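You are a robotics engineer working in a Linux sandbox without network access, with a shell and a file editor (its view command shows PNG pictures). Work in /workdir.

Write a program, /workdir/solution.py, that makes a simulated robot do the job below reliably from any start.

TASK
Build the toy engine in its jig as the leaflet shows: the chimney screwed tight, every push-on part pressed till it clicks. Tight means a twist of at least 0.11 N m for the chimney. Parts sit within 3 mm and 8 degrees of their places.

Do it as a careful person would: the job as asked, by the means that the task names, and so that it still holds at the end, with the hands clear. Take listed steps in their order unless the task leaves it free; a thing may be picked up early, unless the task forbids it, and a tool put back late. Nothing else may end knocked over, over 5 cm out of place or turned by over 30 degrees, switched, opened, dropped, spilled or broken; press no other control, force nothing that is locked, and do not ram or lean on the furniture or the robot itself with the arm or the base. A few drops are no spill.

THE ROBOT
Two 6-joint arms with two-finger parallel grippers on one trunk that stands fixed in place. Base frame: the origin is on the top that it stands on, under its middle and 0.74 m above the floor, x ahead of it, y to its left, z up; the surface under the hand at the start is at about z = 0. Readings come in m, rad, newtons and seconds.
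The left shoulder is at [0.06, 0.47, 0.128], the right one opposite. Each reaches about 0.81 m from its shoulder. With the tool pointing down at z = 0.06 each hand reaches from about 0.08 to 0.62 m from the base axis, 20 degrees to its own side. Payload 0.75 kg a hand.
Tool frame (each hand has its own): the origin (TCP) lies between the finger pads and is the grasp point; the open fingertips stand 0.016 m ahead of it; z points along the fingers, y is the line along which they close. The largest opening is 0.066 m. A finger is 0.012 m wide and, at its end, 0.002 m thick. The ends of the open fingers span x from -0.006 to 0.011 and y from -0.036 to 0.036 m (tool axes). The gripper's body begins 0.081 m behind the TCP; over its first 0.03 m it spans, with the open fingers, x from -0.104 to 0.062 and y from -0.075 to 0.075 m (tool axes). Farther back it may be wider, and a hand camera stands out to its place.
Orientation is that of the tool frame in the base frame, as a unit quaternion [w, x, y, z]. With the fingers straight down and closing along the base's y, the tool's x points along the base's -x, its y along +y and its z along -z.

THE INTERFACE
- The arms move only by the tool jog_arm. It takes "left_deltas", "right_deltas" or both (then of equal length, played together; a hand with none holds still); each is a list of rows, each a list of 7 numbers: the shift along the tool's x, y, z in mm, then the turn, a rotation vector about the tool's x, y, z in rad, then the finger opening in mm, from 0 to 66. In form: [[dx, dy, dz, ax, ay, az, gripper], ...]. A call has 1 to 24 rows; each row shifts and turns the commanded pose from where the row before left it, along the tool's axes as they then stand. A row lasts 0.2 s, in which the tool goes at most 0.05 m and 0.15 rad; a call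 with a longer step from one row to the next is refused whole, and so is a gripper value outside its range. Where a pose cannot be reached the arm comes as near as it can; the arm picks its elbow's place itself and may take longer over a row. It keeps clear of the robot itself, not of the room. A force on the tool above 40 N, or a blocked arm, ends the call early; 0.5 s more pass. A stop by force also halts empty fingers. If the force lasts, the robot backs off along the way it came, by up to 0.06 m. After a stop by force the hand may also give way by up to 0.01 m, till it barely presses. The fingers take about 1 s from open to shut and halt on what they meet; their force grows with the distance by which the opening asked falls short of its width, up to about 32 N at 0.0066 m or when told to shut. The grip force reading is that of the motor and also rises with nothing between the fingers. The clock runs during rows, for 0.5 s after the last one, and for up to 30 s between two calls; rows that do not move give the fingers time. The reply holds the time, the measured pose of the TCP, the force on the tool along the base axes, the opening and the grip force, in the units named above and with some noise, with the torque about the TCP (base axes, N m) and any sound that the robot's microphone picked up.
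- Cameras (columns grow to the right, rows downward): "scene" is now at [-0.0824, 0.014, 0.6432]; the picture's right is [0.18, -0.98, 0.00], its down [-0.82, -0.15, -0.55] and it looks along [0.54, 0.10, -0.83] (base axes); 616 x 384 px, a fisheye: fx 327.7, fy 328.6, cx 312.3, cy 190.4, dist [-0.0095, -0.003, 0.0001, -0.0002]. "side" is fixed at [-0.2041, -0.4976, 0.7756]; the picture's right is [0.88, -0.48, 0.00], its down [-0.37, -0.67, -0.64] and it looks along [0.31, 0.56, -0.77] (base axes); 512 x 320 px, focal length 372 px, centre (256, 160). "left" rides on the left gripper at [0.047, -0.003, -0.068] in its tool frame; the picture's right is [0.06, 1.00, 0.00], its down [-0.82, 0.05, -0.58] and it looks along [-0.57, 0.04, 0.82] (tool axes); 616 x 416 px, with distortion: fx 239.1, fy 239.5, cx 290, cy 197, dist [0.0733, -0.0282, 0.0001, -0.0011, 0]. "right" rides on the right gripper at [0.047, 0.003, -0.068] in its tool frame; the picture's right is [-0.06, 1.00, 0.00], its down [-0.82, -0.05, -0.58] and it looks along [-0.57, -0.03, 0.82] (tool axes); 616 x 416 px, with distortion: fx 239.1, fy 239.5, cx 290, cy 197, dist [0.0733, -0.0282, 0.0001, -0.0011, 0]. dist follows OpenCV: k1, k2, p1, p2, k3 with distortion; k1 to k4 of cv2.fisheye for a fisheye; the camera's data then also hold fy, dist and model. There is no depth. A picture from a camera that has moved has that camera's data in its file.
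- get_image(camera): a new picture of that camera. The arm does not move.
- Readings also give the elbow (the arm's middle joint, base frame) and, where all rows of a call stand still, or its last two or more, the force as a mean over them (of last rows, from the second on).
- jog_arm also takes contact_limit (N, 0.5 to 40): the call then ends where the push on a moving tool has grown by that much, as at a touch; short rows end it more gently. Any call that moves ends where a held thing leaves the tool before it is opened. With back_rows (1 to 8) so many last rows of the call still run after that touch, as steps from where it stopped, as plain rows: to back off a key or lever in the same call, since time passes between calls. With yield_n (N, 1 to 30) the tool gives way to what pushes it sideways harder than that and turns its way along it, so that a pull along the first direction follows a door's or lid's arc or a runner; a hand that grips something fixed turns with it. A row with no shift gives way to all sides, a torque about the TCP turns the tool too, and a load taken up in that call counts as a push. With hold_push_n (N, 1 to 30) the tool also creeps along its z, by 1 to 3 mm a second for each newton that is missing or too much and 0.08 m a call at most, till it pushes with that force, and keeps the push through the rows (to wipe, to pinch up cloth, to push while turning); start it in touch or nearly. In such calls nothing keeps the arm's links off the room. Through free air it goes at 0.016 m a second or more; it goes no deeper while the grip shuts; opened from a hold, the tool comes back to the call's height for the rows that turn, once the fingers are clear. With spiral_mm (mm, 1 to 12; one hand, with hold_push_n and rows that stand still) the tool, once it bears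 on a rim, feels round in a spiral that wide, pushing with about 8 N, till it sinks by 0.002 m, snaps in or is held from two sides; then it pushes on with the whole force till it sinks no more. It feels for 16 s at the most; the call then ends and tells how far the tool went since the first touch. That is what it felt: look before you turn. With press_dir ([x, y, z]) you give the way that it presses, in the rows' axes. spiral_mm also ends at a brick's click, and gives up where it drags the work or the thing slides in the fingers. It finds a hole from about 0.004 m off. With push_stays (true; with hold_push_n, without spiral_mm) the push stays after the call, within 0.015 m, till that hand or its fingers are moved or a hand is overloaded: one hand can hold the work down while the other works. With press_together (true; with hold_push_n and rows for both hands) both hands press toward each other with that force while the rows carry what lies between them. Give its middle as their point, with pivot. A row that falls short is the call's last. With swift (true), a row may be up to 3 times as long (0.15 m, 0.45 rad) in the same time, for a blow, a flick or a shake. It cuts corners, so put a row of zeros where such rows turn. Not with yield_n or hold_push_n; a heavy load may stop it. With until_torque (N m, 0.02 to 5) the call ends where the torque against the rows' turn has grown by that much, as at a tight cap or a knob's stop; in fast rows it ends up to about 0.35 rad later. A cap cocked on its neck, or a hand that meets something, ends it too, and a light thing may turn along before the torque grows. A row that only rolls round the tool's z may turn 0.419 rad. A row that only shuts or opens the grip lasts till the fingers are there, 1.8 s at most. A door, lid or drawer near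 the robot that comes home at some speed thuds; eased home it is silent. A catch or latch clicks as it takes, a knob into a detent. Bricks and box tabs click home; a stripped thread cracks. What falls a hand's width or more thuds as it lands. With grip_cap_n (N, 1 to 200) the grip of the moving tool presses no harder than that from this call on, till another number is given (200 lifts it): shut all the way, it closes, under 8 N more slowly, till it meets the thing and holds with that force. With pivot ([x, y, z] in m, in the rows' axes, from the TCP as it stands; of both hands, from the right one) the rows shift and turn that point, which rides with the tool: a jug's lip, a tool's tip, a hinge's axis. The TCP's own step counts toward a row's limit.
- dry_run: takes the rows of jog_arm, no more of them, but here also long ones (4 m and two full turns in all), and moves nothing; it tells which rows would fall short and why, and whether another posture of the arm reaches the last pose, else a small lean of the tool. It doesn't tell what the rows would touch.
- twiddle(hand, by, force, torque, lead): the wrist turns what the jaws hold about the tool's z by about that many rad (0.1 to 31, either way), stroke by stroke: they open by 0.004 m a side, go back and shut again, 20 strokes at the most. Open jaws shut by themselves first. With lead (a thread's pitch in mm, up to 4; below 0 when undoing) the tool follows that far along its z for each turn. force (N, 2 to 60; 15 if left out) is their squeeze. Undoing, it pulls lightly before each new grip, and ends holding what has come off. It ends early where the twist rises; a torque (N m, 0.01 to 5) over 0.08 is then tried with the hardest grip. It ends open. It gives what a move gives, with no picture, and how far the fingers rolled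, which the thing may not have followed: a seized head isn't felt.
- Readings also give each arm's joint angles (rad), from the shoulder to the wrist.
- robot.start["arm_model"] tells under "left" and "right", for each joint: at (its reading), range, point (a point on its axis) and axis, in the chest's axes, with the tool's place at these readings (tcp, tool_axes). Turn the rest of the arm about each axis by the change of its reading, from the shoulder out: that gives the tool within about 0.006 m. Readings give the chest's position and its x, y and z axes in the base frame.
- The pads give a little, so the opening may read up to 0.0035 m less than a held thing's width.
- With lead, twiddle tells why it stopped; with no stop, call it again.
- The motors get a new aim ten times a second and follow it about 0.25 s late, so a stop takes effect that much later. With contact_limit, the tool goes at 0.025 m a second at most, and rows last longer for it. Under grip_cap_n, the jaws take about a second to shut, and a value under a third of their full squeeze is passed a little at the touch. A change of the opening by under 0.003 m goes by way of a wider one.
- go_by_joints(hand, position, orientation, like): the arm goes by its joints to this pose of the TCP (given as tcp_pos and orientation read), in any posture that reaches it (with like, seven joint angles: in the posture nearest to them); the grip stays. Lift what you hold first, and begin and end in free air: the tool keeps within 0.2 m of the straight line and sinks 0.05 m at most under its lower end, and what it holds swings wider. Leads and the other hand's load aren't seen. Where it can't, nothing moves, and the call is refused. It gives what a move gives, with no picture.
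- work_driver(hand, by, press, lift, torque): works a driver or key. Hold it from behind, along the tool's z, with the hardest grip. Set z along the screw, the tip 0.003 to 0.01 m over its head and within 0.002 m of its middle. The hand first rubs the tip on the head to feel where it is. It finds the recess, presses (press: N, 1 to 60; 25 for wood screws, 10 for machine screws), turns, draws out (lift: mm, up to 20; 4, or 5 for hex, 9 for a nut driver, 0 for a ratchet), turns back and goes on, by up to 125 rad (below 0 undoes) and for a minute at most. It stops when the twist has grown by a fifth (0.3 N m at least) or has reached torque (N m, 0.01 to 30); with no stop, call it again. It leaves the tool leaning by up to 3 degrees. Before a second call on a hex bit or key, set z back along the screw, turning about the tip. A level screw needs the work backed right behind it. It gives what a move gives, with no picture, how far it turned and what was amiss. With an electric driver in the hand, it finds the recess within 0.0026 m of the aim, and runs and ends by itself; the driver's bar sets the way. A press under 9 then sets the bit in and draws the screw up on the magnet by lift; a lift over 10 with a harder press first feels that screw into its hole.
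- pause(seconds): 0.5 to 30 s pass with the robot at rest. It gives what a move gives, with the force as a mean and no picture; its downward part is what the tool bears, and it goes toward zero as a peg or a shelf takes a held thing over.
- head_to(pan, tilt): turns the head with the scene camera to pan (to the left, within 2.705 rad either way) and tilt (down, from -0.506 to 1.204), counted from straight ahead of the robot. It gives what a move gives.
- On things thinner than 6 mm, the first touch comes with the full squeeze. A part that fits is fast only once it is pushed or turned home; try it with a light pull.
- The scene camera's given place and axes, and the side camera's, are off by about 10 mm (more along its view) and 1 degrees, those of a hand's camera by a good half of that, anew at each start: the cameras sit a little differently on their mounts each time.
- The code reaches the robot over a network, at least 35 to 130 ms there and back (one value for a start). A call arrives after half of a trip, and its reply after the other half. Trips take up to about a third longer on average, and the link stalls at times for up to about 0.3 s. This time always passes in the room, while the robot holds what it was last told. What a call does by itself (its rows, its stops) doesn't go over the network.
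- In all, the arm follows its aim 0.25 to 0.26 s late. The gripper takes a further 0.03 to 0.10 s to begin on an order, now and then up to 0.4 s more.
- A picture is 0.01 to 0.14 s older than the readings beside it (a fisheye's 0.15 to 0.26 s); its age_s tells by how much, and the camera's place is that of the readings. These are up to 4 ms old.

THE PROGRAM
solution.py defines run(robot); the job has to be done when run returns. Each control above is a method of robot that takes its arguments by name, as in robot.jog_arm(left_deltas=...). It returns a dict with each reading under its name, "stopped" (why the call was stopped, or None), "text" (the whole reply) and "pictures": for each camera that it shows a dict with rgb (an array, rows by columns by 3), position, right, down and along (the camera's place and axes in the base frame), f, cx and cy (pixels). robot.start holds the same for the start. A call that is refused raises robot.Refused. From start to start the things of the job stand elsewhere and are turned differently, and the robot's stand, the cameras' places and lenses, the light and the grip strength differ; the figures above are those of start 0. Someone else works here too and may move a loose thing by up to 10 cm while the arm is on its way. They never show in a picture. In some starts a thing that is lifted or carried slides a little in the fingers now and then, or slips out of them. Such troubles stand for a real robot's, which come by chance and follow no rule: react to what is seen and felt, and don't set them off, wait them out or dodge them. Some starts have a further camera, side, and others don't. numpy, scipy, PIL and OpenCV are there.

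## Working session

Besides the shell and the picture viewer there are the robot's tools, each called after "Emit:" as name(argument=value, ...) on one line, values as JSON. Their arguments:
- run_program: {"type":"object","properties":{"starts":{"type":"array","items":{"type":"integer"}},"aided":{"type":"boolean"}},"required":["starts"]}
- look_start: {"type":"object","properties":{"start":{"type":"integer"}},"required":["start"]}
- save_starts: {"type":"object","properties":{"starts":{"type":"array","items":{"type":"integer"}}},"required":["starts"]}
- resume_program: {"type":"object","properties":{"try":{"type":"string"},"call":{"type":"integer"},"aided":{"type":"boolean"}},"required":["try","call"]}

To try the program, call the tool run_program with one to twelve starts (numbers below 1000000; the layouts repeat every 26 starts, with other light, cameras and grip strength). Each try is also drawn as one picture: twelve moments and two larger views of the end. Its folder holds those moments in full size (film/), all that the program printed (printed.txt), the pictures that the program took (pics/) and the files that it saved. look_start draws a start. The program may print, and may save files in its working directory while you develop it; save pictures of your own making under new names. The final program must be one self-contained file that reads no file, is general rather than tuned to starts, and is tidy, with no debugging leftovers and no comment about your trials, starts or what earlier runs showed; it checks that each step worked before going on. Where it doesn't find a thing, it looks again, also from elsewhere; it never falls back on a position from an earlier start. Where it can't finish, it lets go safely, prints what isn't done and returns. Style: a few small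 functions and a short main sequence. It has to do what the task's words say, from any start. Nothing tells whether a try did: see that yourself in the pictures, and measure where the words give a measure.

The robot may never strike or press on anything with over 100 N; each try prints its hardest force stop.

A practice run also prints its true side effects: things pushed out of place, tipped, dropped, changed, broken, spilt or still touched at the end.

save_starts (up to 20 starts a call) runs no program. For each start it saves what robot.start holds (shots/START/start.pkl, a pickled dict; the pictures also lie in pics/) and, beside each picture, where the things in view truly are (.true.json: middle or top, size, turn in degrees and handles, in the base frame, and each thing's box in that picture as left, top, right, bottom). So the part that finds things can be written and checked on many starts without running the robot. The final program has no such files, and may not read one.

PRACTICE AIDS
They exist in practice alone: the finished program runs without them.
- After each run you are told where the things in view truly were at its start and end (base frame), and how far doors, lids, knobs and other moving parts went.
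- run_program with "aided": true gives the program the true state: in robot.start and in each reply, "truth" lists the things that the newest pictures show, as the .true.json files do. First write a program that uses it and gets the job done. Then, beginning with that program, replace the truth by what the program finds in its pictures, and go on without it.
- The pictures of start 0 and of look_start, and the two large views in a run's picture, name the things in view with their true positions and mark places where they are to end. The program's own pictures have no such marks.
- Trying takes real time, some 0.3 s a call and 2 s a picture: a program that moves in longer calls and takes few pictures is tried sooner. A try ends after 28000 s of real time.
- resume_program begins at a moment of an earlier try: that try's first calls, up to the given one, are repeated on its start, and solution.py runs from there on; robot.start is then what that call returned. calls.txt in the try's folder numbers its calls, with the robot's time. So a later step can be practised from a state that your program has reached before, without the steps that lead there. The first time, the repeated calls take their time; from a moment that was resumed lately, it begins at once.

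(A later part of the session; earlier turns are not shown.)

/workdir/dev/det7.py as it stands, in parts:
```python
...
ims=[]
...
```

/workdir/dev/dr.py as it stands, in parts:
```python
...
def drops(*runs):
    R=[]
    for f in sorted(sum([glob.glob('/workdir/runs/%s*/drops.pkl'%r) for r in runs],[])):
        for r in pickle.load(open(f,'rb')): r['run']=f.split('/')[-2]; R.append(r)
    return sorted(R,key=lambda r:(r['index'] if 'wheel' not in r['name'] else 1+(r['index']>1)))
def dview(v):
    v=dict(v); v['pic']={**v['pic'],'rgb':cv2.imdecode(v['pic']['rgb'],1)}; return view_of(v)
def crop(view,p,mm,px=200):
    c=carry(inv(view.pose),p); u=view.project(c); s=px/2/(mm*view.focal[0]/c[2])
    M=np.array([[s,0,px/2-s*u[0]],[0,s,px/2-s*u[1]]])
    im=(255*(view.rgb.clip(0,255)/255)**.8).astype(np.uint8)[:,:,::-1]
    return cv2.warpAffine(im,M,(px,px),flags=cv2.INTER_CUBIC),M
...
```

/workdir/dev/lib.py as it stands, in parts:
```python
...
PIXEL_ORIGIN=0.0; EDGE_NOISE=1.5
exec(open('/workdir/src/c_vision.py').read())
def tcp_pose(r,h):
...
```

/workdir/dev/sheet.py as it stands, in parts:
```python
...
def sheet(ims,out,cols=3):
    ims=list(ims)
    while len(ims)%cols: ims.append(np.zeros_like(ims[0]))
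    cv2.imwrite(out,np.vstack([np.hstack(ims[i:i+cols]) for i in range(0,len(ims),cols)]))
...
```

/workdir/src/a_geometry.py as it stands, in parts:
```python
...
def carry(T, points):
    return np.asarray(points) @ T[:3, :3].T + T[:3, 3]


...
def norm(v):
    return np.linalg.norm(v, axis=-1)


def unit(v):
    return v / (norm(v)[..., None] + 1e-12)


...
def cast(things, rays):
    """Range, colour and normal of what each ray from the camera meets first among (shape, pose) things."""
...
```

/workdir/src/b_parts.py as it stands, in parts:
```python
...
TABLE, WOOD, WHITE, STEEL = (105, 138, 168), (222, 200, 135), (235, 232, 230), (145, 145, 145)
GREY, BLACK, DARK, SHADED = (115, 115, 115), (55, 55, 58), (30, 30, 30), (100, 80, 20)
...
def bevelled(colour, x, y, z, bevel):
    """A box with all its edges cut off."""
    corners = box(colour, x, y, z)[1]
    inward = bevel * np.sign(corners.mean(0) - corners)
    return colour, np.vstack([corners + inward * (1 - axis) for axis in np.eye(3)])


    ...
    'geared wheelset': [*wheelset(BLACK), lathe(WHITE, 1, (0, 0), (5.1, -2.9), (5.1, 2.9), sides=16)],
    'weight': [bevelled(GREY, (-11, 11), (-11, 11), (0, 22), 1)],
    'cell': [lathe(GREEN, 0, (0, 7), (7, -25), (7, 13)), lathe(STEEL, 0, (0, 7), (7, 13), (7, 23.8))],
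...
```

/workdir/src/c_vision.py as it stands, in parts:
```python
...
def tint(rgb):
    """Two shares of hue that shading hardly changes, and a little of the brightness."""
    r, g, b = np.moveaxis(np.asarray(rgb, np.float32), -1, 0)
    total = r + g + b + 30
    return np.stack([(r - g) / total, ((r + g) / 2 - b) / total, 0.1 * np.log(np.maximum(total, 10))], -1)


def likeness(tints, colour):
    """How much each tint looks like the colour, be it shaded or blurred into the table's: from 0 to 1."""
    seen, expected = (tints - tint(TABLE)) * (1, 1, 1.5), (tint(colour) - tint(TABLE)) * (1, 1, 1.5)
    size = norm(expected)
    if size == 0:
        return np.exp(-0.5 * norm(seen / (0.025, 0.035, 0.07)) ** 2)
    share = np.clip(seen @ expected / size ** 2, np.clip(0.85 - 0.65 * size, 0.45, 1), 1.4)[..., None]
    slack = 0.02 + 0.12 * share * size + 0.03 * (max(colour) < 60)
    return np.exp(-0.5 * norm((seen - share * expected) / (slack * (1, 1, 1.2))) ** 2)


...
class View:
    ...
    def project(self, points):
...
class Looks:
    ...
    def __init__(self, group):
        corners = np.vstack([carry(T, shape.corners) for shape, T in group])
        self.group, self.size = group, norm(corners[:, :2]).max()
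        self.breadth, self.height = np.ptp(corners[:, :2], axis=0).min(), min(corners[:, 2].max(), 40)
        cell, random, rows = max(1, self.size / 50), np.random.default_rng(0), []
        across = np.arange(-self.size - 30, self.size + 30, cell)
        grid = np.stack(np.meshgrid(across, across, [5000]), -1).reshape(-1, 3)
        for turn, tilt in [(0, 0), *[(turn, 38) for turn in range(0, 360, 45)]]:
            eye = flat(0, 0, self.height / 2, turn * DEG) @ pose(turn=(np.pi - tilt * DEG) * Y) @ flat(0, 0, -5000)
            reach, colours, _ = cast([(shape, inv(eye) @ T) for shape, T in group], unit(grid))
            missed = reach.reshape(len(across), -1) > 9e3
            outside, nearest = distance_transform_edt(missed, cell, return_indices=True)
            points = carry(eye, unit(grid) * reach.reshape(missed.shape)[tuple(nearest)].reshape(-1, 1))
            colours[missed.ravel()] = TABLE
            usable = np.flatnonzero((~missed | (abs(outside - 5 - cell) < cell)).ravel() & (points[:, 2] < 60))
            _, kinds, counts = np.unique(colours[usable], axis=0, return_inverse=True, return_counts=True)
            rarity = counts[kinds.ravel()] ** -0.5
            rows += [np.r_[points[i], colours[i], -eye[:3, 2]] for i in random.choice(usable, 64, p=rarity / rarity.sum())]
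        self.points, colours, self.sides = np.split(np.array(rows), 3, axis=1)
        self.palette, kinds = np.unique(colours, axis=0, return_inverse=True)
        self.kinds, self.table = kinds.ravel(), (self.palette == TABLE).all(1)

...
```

```bash
cd /workdir && cat dev/load.py dev/dr.py dev/det7.py dev/show.py dev/plan1.py dev/mk.py dev/stat.py; ps aux --sort=-rss | head -8; df -h /workdir | tail -1
```

```text
# loads the sources as one namespace
import sys,pickle,json,os,glob,time
os.environ["OMP_NUM_THREADS"]="1";os.environ["OPENBLAS_NUM_THREADS"]="1"
sys.path[:0]=['/workdir/dev']
def say(*a): pass
for _f in sorted(glob.glob('/workdir/src/*.py')): exec(compile(open(_f).read(),_f,'exec'))
cv2.setNumThreads(1)
np.set_printoptions(precision=2,suppress=True,linewidth=200)
from sheet import sheet,lab
TRUE={'engine chassis':'chassis','geared wheelset':'geared wheelset','plain wheelset':'wheelset','engine motor':'motor','ballast weight':'weight','green boiler':'boiler','green cell':'cell','red footplate':'footplate','chimney':'chimney','yellow dome':'dome','headlamp':'headlamp','blue cab':'cab','cab roof':'roof','coal bunker':'bunker','engine leaflet':'leaflet'}
def truth_poses(tr):
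    out={}
    for t in (tr['things'] if isinstance(tr,dict) else tr):
        n=TRUE.get(t['name'])
        if n:
            c=np.array(t['centre'])*1000; T=flat(c[0],c[1],c[2] if 'wheel' in n else c[2]-t['size'][2]*500,t['yaw']*DEG)
            out[n]=T@flat(6.5,0) if n=='chassis' else T
    return out
def overlay(view,edges_list,s=2,crop=None,gamma=1):
    im=(255*(view.rgb.clip(0,255)/255)**gamma).astype(np.uint8)[:,:,::-1]
    im=cv2.resize(im,None,fx=s,fy=s,interpolation=cv2.INTER_CUBIC)
    for e in edges_list:
        if len(e.points)==0: continue
        off,cl=e.match(1.0)
        for p,o,c in zip(e.pixels,off,cl):
            col=(0,255,0) if abs(o)<.8 and c>.3 else (255,0,255)
            q=((p+.5)*s-.5).round().astype(int); cv2.rectangle(im,tuple(q),tuple(q+(s>2.5)),col,-1)
    if crop is not None: x0,x1,y0,y1=(np.array(crop)*s).astype(int); im=im[y0:y1,x0:x1]
    return im
def six(T): u=unstep(T); return np.r_[u[:3],u[3:]/DEG].round(2)
class Fake:
    def __init__(s,start): s.start=start
    def get_image(s,camera): return {'pictures':{camera:s.pic}}
def replay(arm,e):
    arm.note(e['read']); arm.robot.pic=e['pic']; return arm.look()
NAME={id(v):k for k,v in SHAPES.items()}
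def pack(g): return [(NAME.get(id(s),'?'),T) for s,T in g]
def unpack(g): return [(SHAPES[n],T) for n,T in g]
def views(run):
    V=[]; f=open(glob.glob('/workdir/runs/%s*/views.pkl'%run)[0],'rb')
    while f.peek(1): V+=pickle.load(f)
    for v in V: v['pic']['rgb']=cv2.imdecode(v['pic']['rgb'],1)
    return V
def view_of(r):
    v=View(r['pic']); v.pose=r.get('pose',v.pose); v.fingers=unpack(r.get('fingers',[])); return v
def wrap(angle): return (angle + np.pi) % (2 * np.pi) - np.pi
exec(open('/workdir/dev/load.py').read())
def drops(*runs):
    R=[]
    for f in sorted(sum([glob.glob('/workdir/runs/%s*/drops.pkl'%r) for r in runs],[])):
        for r in pickle.load(open(f,'rb')): r['run']=f.split('/')[-2]; R.append(r)
    return sorted(R,key=lambda r:(r['index'] if 'wheel' not in r['name'] else 1+(r['index']>1)))
def dview(v):
    v=dict(v); v['pic']={**v['pic'],'rgb':cv2.imdecode(v['pic']['rgb'],1)}; return view_of(v)
def crop(view,p,mm,px=200):
    c=carry(inv(view.pose),p); u=view.project(c); s=px/2/(mm*view.focal[0]/c[2])
    M=np.array([[s,0,px/2-s*u[0]],[0,s,px/2-s*u[1]]])
    im=(255*(view.rgb.clip(0,255)/255)**.8).astype(np.uint8)[:,:,::-1]
    return cv2.warpAffine(im,M,(px,px),flags=cv2.INTER_CUBIC),M
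if __name__=='__main__' and sys.argv[0].endswith('dr.py'):
    ims=[]
    for i,r in enumerate(drops('035')):
        t=r['truth']; v=dview(r['views'][-1])
        ims.append(lab(crop(v,np.array(t['centre'])*1000,max(t['size'])*550+14,170)[0],'%d t%d'%(i,t.get('tilt',0))))
    sheet(ims,'/workdir/pics/t.png',11)
exec(open('/workdir/dev/dr.py').read())
R=drops('035'); sel=range(len(R)) if sys.argv[1]=='all' else eval('list(%s)'%sys.argv[1]); which=[int(x) for x in sys.argv[2].split(',')]
ims=[]
def find_all(v,r,mid,rad):
    v.expect(unpack(r['others']))
    return best_first((s,T@rest,i) for i,rest in enumerate(rests(r['name'])) for s,T in looks(r['name'],i).find(v,mid,rad,yaw_of(r['jig']),askew=True))
for i in sel:
    r=R[i]; t=r['truth']; c=np.array(t['centre'])*1000; o=[]; t0=time.time()
    for k in which:
        if k>=len(r['views']): continue
        v=dview(r['views'][k]); close=k==2
        F=find_all(v,r,c if close else r['where'][:3,3],70 if close else 300)
        err=lambda T: norm(carry(T,middle_of(r['name']))-c)
        if not F: o.append('none'); continue
        s,T,j=F[0]; tilts=np.arccos(np.clip((T@twins(r['name']))[:,2,2],-1,1))/DEG; te=abs(tilts-t.get('tilt',0)).min()
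        wrong=[f[0] for f in F if err(f[1])>30]; other=[f[0] for f in F if err(f[1])<=30 and f[2]!=j]
        o.append('%s %.2f e%3.0f t%3.0f (w%.2f o%.2f)'%('ok ' if err(T)<(8 if close else 25) and (te<12 or not close) else 'BAD',s,err(T),te,max(wrong+[0]),max(other+[0])))
        if k==which[-1]:
            im,M=crop(v,c,max(t['size'])*550+14,230); e=Edges(v,alone(r['name']),inv(v.pose)@T)
            for p in e.pixels@M[:,:2].T+M[:,2]: cv2.circle(im,tuple(int(x) for x in p.round()),0,(0,255,0))
            ims.append(lab(im,'%d %.2f'%(i,s)))
    print('%2d %-8s t%3d'%(i,r['name'][:8],t.get('tilt',0)),' | '.join(o),'%.0fs'%(time.time()-t0),flush=True)
if len(sys.argv)>3: sheet(ims,'/workdir/pics/%s.png'%sys.argv[3],8)
# usage: show.py run call[,call..] [scale] [x0,x1,y0,y1] [cols]  -> pics/t.png
exec(open('/workdir/dev/load.py').read())
V=views(sys.argv[1])
if len(sys.argv)<3:
    for v in V: print(v['call'],[(f['group'][0][0],round(float(f['quality']),2)) for f in v['fits']])
    sys.exit()
s=float(sys.argv[3]) if len(sys.argv)>3 else 2; crop=[int(x) for x in sys.argv[4].split(',')] if len(sys.argv)>4 else [130,470,20,300]; ims=[]
for c in sys.argv[2].split(','):
    raw=c.endswith('r'); v=[v for v in V if v['call']==int(c.rstrip('r'))][-1]; im=overlay(View(v['pic']),[],s,None,.75).copy()
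    for f in v['fits']*(not raw):
        if f['pixels'] is not None:
            for p,h in zip(f['pixels'],f['hits']):
                q=((p+.5)*s-.5).round().astype(int); cv2.rectangle(im,tuple(q),tuple(q+(s>1.9)),(0,255,0) if h>.3 else (255,0,255),-1)
    x0,x1,y0,y1=(np.array(crop)*s).astype(int); t=np.zeros((y1-y0,x1-x0,3),np.uint8); im=im[y0:y1,x0:x1]; t[:im.shape[0],:im.shape[1]]=im
    ims.append(lab(t,c+' '+' '.join('%.2f'%f['quality'] for f in v['fits'][-3:])))
sheet(ims,'/workdir/pics/t.png',int(sys.argv[5]) if len(sys.argv)>5 else min(2,len(ims)))
exec(open('/workdir/dev/mk.py').read())
see_held=lambda *a: None
LAST=[]
def say(*a): LAST.append(a)
for k in map(int,sys.argv[1].split(',')):
    b=bench_for(k); o=[]; t=time.time()
    for p in list(b.todo):
        idle,a=sorted(b.arms,key=lambda arm:(arm.pivots[0]@b.jig[:3,0])*(1 if p in BODY else -1))
        try:
            for i in range(3):
                g=hover_over(b,a,p); m=LAST[-1][1]; a.go(g.part@g.tool); a.gap=g.width; a.opening=0; a.held=inv(g.tool); del b.loose[p]; a.go(raised(a.tool,30))
                if m<15: o.append('%s %s%d l%d'%(p.name[:5],'F' if g.final else 'x',m,tilt_of(g.part@g.tool@FINGERS_DOWN)/DEG))
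                if g.final: break
                put_aside(b,a,p); o.append('>(%d,%d) %d'%(*b.loose[p][:2,3],LAST[-1][1]))
            b.travel(a,over_seat(b,a,p,p.hover+8,y=42*np.sign(b.jig[:2,1]@b.jig[:2,3]))); a.go(over_seat(b,a,p,0)); let_go(a)
        except Trouble as e: o.append('%s FAIL %s'%(p.name,e)); a.held=None; b.loose.pop(p,0)
        b.built+=alone(p.name,seat_of(p)); b.todo.remove(p)
    print(k,'%ds'%(time.time()-t),'; '.join(o),flush=True)
exec(open('/workdir/dev/lay.py').read().split("if __name__")[0])
class NoRobot:
    def __init__(s,k): s.start=pickle.load(open('/workdir/shots/%d/start.pkl'%k,'rb'))
    def dry_run(s,**k): return {'text':''}
def put(a,T): a.joints=a.route([T],100)[-1]; a.command=T; a.sag=0*a.sag
def bench_for(k):
    b=Bench(NoRobot(k)); T=layout(k); G=T['geared wheelset']; rack=flat(*G[:2,3],0,yaw_of(G)); b.jig=rack@flat(240,25); b.engine=raised(b.jig,BED)
    b.fixtures+=alone('jig',b.jig)+alone('rack',rack)+(alone('leaflet',T['leaflet']) if 'leaflet' in T else [])
    b.table=ConvexHull(carry(b.jig,[(x,y,0) for x in (-620,900) for y in (-215,470)])[:,:2]).equations
    for p in WORKS+BODY: b.loose[p]=rack@flat(SLOTS[p],0,RACK) if p in SLOTS else T[p.name]
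    for a in b.arms:
        a.elbow_room=max(carry(b.jig,[(-620,0,0),(900,0,0)])[:,1]*a.outward)-470-85
        put(a,flat(250,440*a.outward,140,-90*DEG*a.outward)@FINGERS_DOWN)
        def go(*t,a=a,**k):
            w=a.route(t,35)
            if w is None: raise Trouble('oor')
            a.joints=w[-1]; a.command=t[-1]
        a.go=go; a.send=lambda *x,**k: True; a.look=lambda: None
    return b
import sys,glob,re,numpy as np
from collections import defaultdict
np.set_printoptions(precision=1,suppress=True,linewidth=200)
S=defaultdict(list); R=defaultdict(list); Q=defaultdict(list); H=defaultdict(list); E=defaultdict(list)
num=lambda s:[float(x) for x in re.findall(r'-?\d+\.?\d*(?:e-?\d+)?',s)]
for f in sorted(sum([glob.glob('/workdir/runs/%s*/log.txt'%a) for a in sys.argv[1:]],[])):
    part=None; st=f.split('/')[-2]; n=0
    for l in open(f):
        c,l=l.split('] ',1)
        if l.startswith('CHECKPOINT'): part=l[18:].split(' real')[0]; n=0
        if l.startswith('entry'): n+=1
        if l.startswith('SEAT'):
            v=num(l); S[part].append(v); R[part].append(n)
            if n>1: print(st,c+']',part,'tries',n)
        if l.startswith('see '): Q[part].append(num(l)[0])
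        if l.startswith('engine '): E[part].append(num(l)[0])
        if l.startswith('held '):
            v=num(l); H[part].append(max(v[:-6]))
            if np.abs(v[-6:-3]).max()>2.2 or np.abs(v[-3:]).max()>3: print(st,c+']',part,'slide',v[:-6],v[-6:])
for p in S:
    a=np.array(S[p]); print('%-16s n%d seatQ %.2f mean'%(p,len(a),a[:,0].min()),a[:,1:].mean(0),'max',abs(a[:,1:]).max(0),'see %.2f held %.2f eng %.2f'%(min(Q[p]),min(H[p]),min(E[p])))
USER       PID %CPU %MEM    VSZ   RSS TTY      STAT START   TIME COMMAND
root         1  0.4  0.3  68860 13732 ?        S<Ll 17:11   1:47 /process_api --firecracker-init --addr 0.0.0.0:2024 --max-ws-buffer-size 32768 --block-local-connections --log-vsock-port 5002 --control-vsock-port 5001 --listen-vsock-port 2024 --tcp-readiness-only --auth-required
agent      447  0.0  0.1   6096  5048 ?        Ss   17:11   0:01 bash /dev/fd/3
agent     7014  0.0  0.1   7112  4216 ?        R    23:50   0:00 ps aux --sort=-rss
agent     7015  0.0  0.0   7696  3316 ?        S    23:50   0:00 head -8
agent     7010  0.0  0.0   6096  3300 ?        S    23:50   0:00 bash /dev/fd/3
agent     7011  0.0  0.0   5836  2812 ?        S    23:50   0:00 bash /dev/fd/3
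/dev/vda        252G  3.9G   78G   5% /
```

```bash
cd /workdir && cat > dev/t6.py <<'EOF'
exec(open('/workdir/dev/dr.py').read())
R=drops('035'); ims=[]
for i in eval(sys.argv[1]):
    r=R[i]; t=r['truth']; c=np.array(t['centre'])*1000
    for k in range(len(r['views'])):
        v=dview(r['views'][k]); im,M=crop(v,c,max(t['size'])*550+20,200); ims.append(lab(im,'%d/%d t%d'%(i,k,t.get('tilt',0))))
        if len(sys.argv)>2:
            u=v.project(carry(inv(v.pose),c+t['size'][2]*500*Z)).astype(int)
            if (u>0).all() and (u<v.size).all(): print(i,k,v.rgb[u[1],u[0]].round(), v.tints[u[1],u[0]]-tint(TABLE))
    ims+= [np.zeros((200,200,3),np.uint8)]*(3-len(r['views']))
sheet(ims,'/workdir/pics/t.png',6)
EOF
python dev/t6.py "[27,28,29,30,0,1,2,3]" 1
```

```text
27 0 [177. 185. 189.] [0.06 0.09 0.03]
27 1 [205. 211. 211.] [0.07 0.1  0.04]
27 2 [186. 199. 203.] [0.05 0.09 0.03]
28 0 [246. 255. 257.] [0.06 0.1  0.06]
28 1 [133. 132. 127.] [ 0.08  0.12 -0.  ]
28 2 [233. 242. 245.] [0.06 0.1  0.05]
29 0 [239. 246. 248.] [0.07 0.1  0.05]
29 1 [139. 142. 136.] [0.07 0.12 0.  ]
29 2 [235. 242. 240.] [0.07 0.1  0.05]
30 0 [179. 185. 183.] [0.06 0.1  0.03]
30 1 [129. 132. 127.] [ 0.07  0.11 -0.01]
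30 2 [226. 237. 237.] [0.06 0.1  0.05]
0 0 [114. 119. 127.] [ 0.06  0.08 -0.01]
0 1 [105. 109. 115.] [ 0.06  0.08 -0.02]
0 2 [119. 124. 130.] [ 0.06  0.08 -0.01]
1 0 [147. 150. 159.] [0.07 0.08 0.01]
1 1 [119. 123. 129.] [ 0.06  0.09 -0.01]
1 2 [111. 114. 119.] [ 0.07  0.09 -0.02]
2 0 [141. 147. 154.] [0.06 0.08 0.01]
2 1 [120. 124. 128.] [ 0.06  0.09 -0.01]
2 2 [119. 122. 126.] [ 0.07  0.09 -0.01]
3 0 [ 95.  98. 102.] [ 0.07  0.09 -0.03]
3 1 [174. 177. 185.] [0.07 0.09 0.02]
3 2 [172. 178. 186.] [0.06 0.09 0.02]
```

View /workdir/pics/t.png

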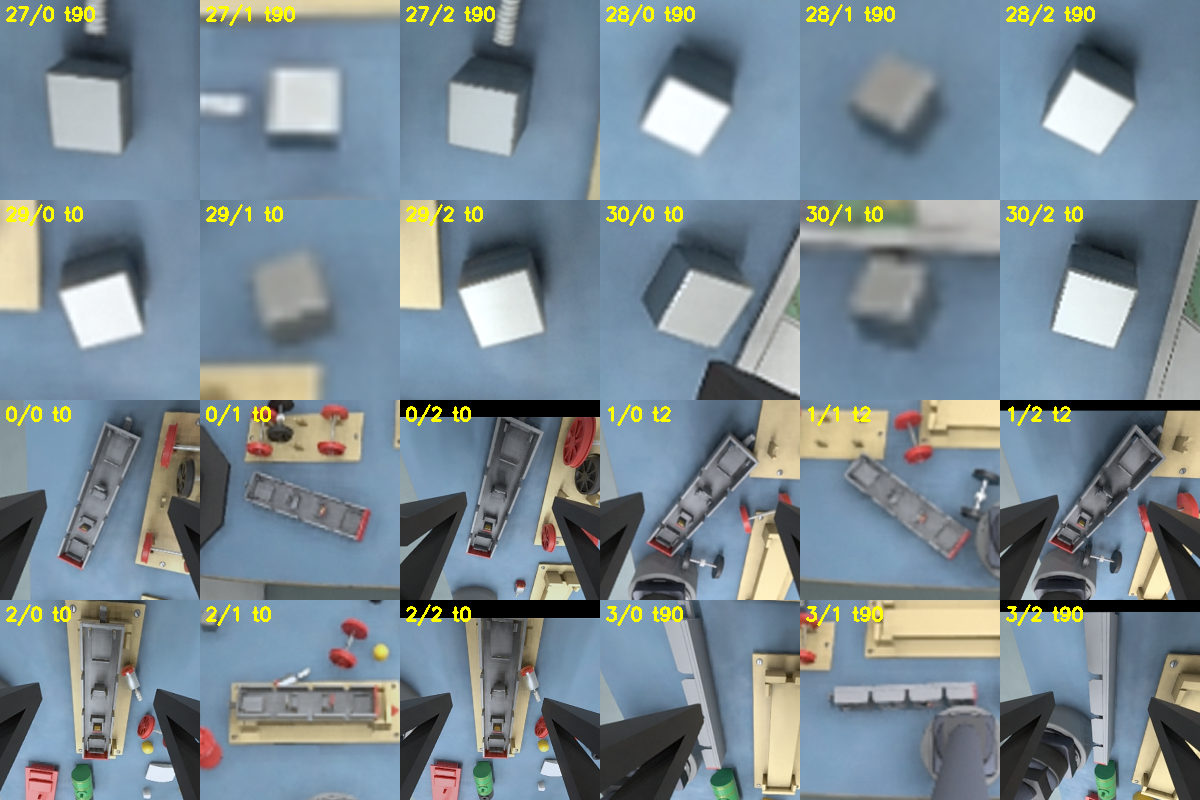

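```bash
cd /workdir && grep -H -B3 "left the tool" runs/03[234]*/log.txt | cut -c1-230 | sed 's/runs\///; s/\/log.txt//' | head -50; grep -H TROUBLE runs/03[234]*/log.txt | cut -c1-170 | sed 's/runs\///; s/\/log.txt//'
```

```text
033_start0-[298] gripped 21.0 [ 0.1 0.34 -0.58]
033_start0-[299] held [ 0.43 ,  0.43 ] [ 0.24 0.17 0.1 -0.02 0.24 0.01]
033_start0-[301] way [ [245., 270., 120.] ,  [225., 110., 120.] ,  [205., -50., 120.] ,  [205., -50., 94.] ]
033_start0:[302]  >> jog_arm ['stopped in row 7 (left hand : the held thing left the tool; the commanded pose is now the measured one']
033_start0:[302] TROUBLE weight stopped in row 7 (left hand : the held thing left the tool; the commanded pose is now the measured one
--
033_start1-[69] gripped 39.7 [-0.52 0.51 -0.54]
033_start1-[70] held [ 0.69 ] [-0.35 0.28 0.05 -0.09 0.05 0.23]
033_start1-[72] way [ [ 39., 238., 90.] ,  [121., 128., 90.] ,  [203., 18., 90.] ,  [203., 18., 74.] ]
033_start1:[73]  >> jog_arm ['stopped in row 10 (left hand : the held thing left the tool; the commanded pose is now the measured one']
033_start1:[73] TROUBLE chassis stopped in row 10 (left hand : the held thing left the tool; the commanded pose is now the measured one
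--
034_start27-[433] see boiler 0.67 433 [-0.13 -0.05 -0.77 -0. 0.04 -0.07]
034_start27-[436] see boiler 0.64 432 [-0.5 -0.5 -0.09 0.02 0.12 0.28]
034_start27-[440] gripped 35.3 [-0.04 -0.19 -0.85]
034_start27:[441]  >> jog_arm ['stopped in row 6 (right hand : the held thing left the tool; the commanded pose is now the measured one']
034_start27:[441] TROUBLE boiler stopped in row 6 (right hand : the held thing left the tool; the commanded pose is now the measured one [ 131.88 -169.44 59.58 -116.29 136.77 0.42] 0.0
032_start1:[448] TROUBLE chimney it is not where it seemed to be
032_start1:[488] TROUBLE chimney it is not where it seemed to be
032_start1:[528] TROUBLE chimney it is not where it seemed to be
032_start1:[568] TROUBLE chimney it is not where it seemed to be
032_start1:[608] TROUBLE chimney it is not where it seemed to be
032_start1:[648] TROUBLE chimney it is not where it seemed to be
033_start0:[302] TROUBLE weight stopped in row 7 (left hand : the held thing left the tool; the commanded pose is now the measured one
033_start1:[73] TROUBLE chassis stopped in row 10 (left hand : the held thing left the tool; the commanded pose is now the measured one
033_start1:[105] TROUBLE chassis the hand cannot get at it
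033_start1:[110] TROUBLE chassis the hand cannot get at it
033_start1:[115] TROUBLE chassis the hand cannot get at it
033_start1:[118] TROUBLE chassis out of reach
033_start1:[121] TROUBLE chassis out of reach
033_start4:[83] TROUBLE chassis out of reach
033_start4:[85] TROUBLE chassis there is no free spot for it
033_start4:[87] TROUBLE chassis there is no free spot for it
033_start4:[88] TROUBLE chassis stopped in row 8 (left hand : the arm was blocked (upper arm on something outside ; the commanded pose is now the measured on
033_start4:[89] TROUBLE chassis stopped in row 8 (left hand : the arm was blocked (upper arm on something outside ; the commanded pose is now the measured on
033_start4:[90] TROUBLE chassis stopped in row 8 (left hand : the arm was blocked (upper arm on something outside ; the commanded pose is now the measured on
033_start5:[65] TROUBLE chassis stopped in row 7 (left hand : the arm was blocked (upper arm on something outside ; the commanded pose is now the measured on
033_start5:[72] TROUBLE chassis stopped in row 5 (left hand : the arm was blocked (upper arm on something outside ; the commanded pose is now the measured on
033_start5:[79] TROUBLE chassis stopped in row 5 (left hand : the arm was blocked (upper arm on something outside ; the commanded pose is now the measured on
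033_start5:[86] TROUBLE chassis stopped in row 7 (left hand : the arm was blocked; the commanded pose is now the measured one
033_start5:[89] TROUBLE chassis stopped in row 7 (left hand : the arm was blocked (upper arm on something outside ; the commanded pose is now the measured on
033_start5:[94] TROUBLE chassis stopped in row 4 (left hand : the arm was blocked (upper arm on something outside ; the commanded pose is now the measured on
034_start27:[441] TROUBLE boiler stopped in row 6 (right hand : the held thing left the tool; the commanded pose is now the measured one [ 131.88 -169.44 59.
034_start28:[441] TROUBLE chimney it has been moved [ 219.33 -137.64 53.39 124.89 -129.44 -0.01] 32.3
034_start30:[141] TROUBLE geared wheelset it is not where it seemed to be [289.58 204.22 81.97 -53.18 126.53 21.46] 21.9
034_start32:[275] TROUBLE weight it has been moved [ 307.89 253.16 46.22 -102.35 -147.82 0.02] 33.5
034_start32:[288] TROUBLE weight it has been moved [ 308.57 252.79 45.59 -101.17 -148.19 -2.15] 33.4
034_start32:[300] TROUBLE weight it has been moved [ 308.46 253.58 44.91 -101.18 -147.5 -1.77] 33.3
034_start32:[311] TROUBLE weight it has been moved [ 309.57 253.85 45.72 -104.69 -144.91 -0.49] 33.6
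034_start32:[322] TROUBLE weight it has been moved [ 308.58 252.67 46.01 -100.97 -147.64 -1.23] 33.4
034_start32:[333] TROUBLE weight it has been moved [ 307.57 254.17 45.61 -101.37 -147.79 -1.42] 33.5
034_start34:[256] TROUBLE weight it has been moved [300.53 148.09 46.58 112.89 140.1 0.27] 33.9
034_start37:[261] TROUBLE weight it has been moved [ 306.62 258.36 45.98 -114.62 -137.81 0. ] 33.6
034_start37:[276] TROUBLE weight it has been moved [ 307.04 258.66 45.09 -114.94 -138. 0.36] 33.4
034_start37:[287] TROUBLE weight it has been moved [306.84 258.08 45.51 114.71 138.36 0.9 ] 33.5
```

```bash
cd /workdir && python - <<'EOF'
p='src/c_vision.py'; s=open(p).read()
s=s.replace("""    return np.exp(-0.5 * norm((seen - share * expected) / (slack * (1, 1, 1.2))) ** 2)""","""    shine = {STEEL: 3.5, GREY: 1.6}.get(colour, 1.2)
    return np.exp(-0.5 * norm((seen - share * expected) / (slack * (1, 1, shine))) ** 2)""")
s=s.replace("""            reach, colours, _ = cast([(shape, inv(eye) @ T) for shape, T in group], unit(grid))""","""            reach, colours, normals = cast([(shape, inv(eye) @ T) for shape, T in group], unit(grid))""")
s=s.replace("""            rarity = counts[kinds.ravel()] ** -0.5
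            rows += [np.r_[points[i], colours[i], -eye[:3, 2]] for i in random.choice(usable, 64, p=rarity / rarity.sum())]""","""            worth = counts[kinds.ravel()] ** -0.5 * np.where(missed.ravel(), 0.8, 0.2 + abs(normals @ eye[2, :3]))[usable]
            rows += [np.r_[points[i], colours[i], -eye[:3, 2]] for i in random.choice(usable, 64, p=worth / worth.sum())]""")
open(p,'w').write(s)
p='src/b_parts.py'; s=open(p).read()
s=s.replace("bevelled(GREY, (-11, 11)","bevelled(STEEL, (-11, 11)")
open(p,'w').write(s)
EOF
(python dev/det7.py "[27,28,29,30,3]" 0,1,2 t1 > /tmp/a.txt &  python dev/det7.py "[0,1,2]" 0,1,2 t2 > /tmp/b.txt; wait); cat /tmp/a.txt /tmp/b.txt; python dev/t6.py "[35,36,37,39,40,41,42,43,44,45]"
```

```text
27 weight   t 90 ok  0.46 e  3 t  0 (w0.00 o0.00) | BAD 0.17 e222 t  0 (w0.17 o0.00) | ok  0.33 e  5 t  0 (w0.00 o0.00) 11s
28 weight   t 90 ok  0.29 e  4 t  0 (w0.00 o0.00) | ok  0.38 e  3 t  0 (w0.04 o0.00) | ok  0.36 e  4 t  0 (w0.00 o0.00) 8s
29 weight   t  0 ok  0.35 e  2 t  0 (w0.24 o0.00) | ok  0.42 e  2 t  0 (w0.00 o0.00) | ok  0.33 e  2 t  0 (w0.00 o0.00) 11s
30 weight   t  0 ok  0.30 e  3 t  0 (w0.00 o0.00) | ok  0.22 e  4 t  0 (w0.07 o0.00) | ok  0.34 e  3 t  0 (w0.00 o0.00) 10s
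 3 chassis  t 90 ok  0.22 e  2 t  0 (w0.05 o0.04) | ok  0.20 e  2 t  0 (w0.11 o0.18) | BAD 0.14 e 88 t  0 (w0.14 o0.10) 31s
 0 chassis  t  0 ok  0.39 e  6 t  0 (w0.18 o0.32) | ok  0.41 e  5 t180 (w0.18 o0.39) | ok  0.35 e  6 t  0 (w0.12 o0.22) 31s
 1 chassis  t  2 ok  0.27 e  4 t  2 (w0.13 o0.15) | ok  0.36 e  3 t178 (w0.27 o0.33) | BAD 0.05 e  9 t 88 (w0.05 o0.00) 31s
 2 chassis  t  0 BAD 0.22 e 41 t180 (w0.22 o0.00) | ok  0.15 e 25 t 90 (w0.11 o0.00) | BAD 0.12 e 42 t180 (w0.12 o0.00) 48s
```

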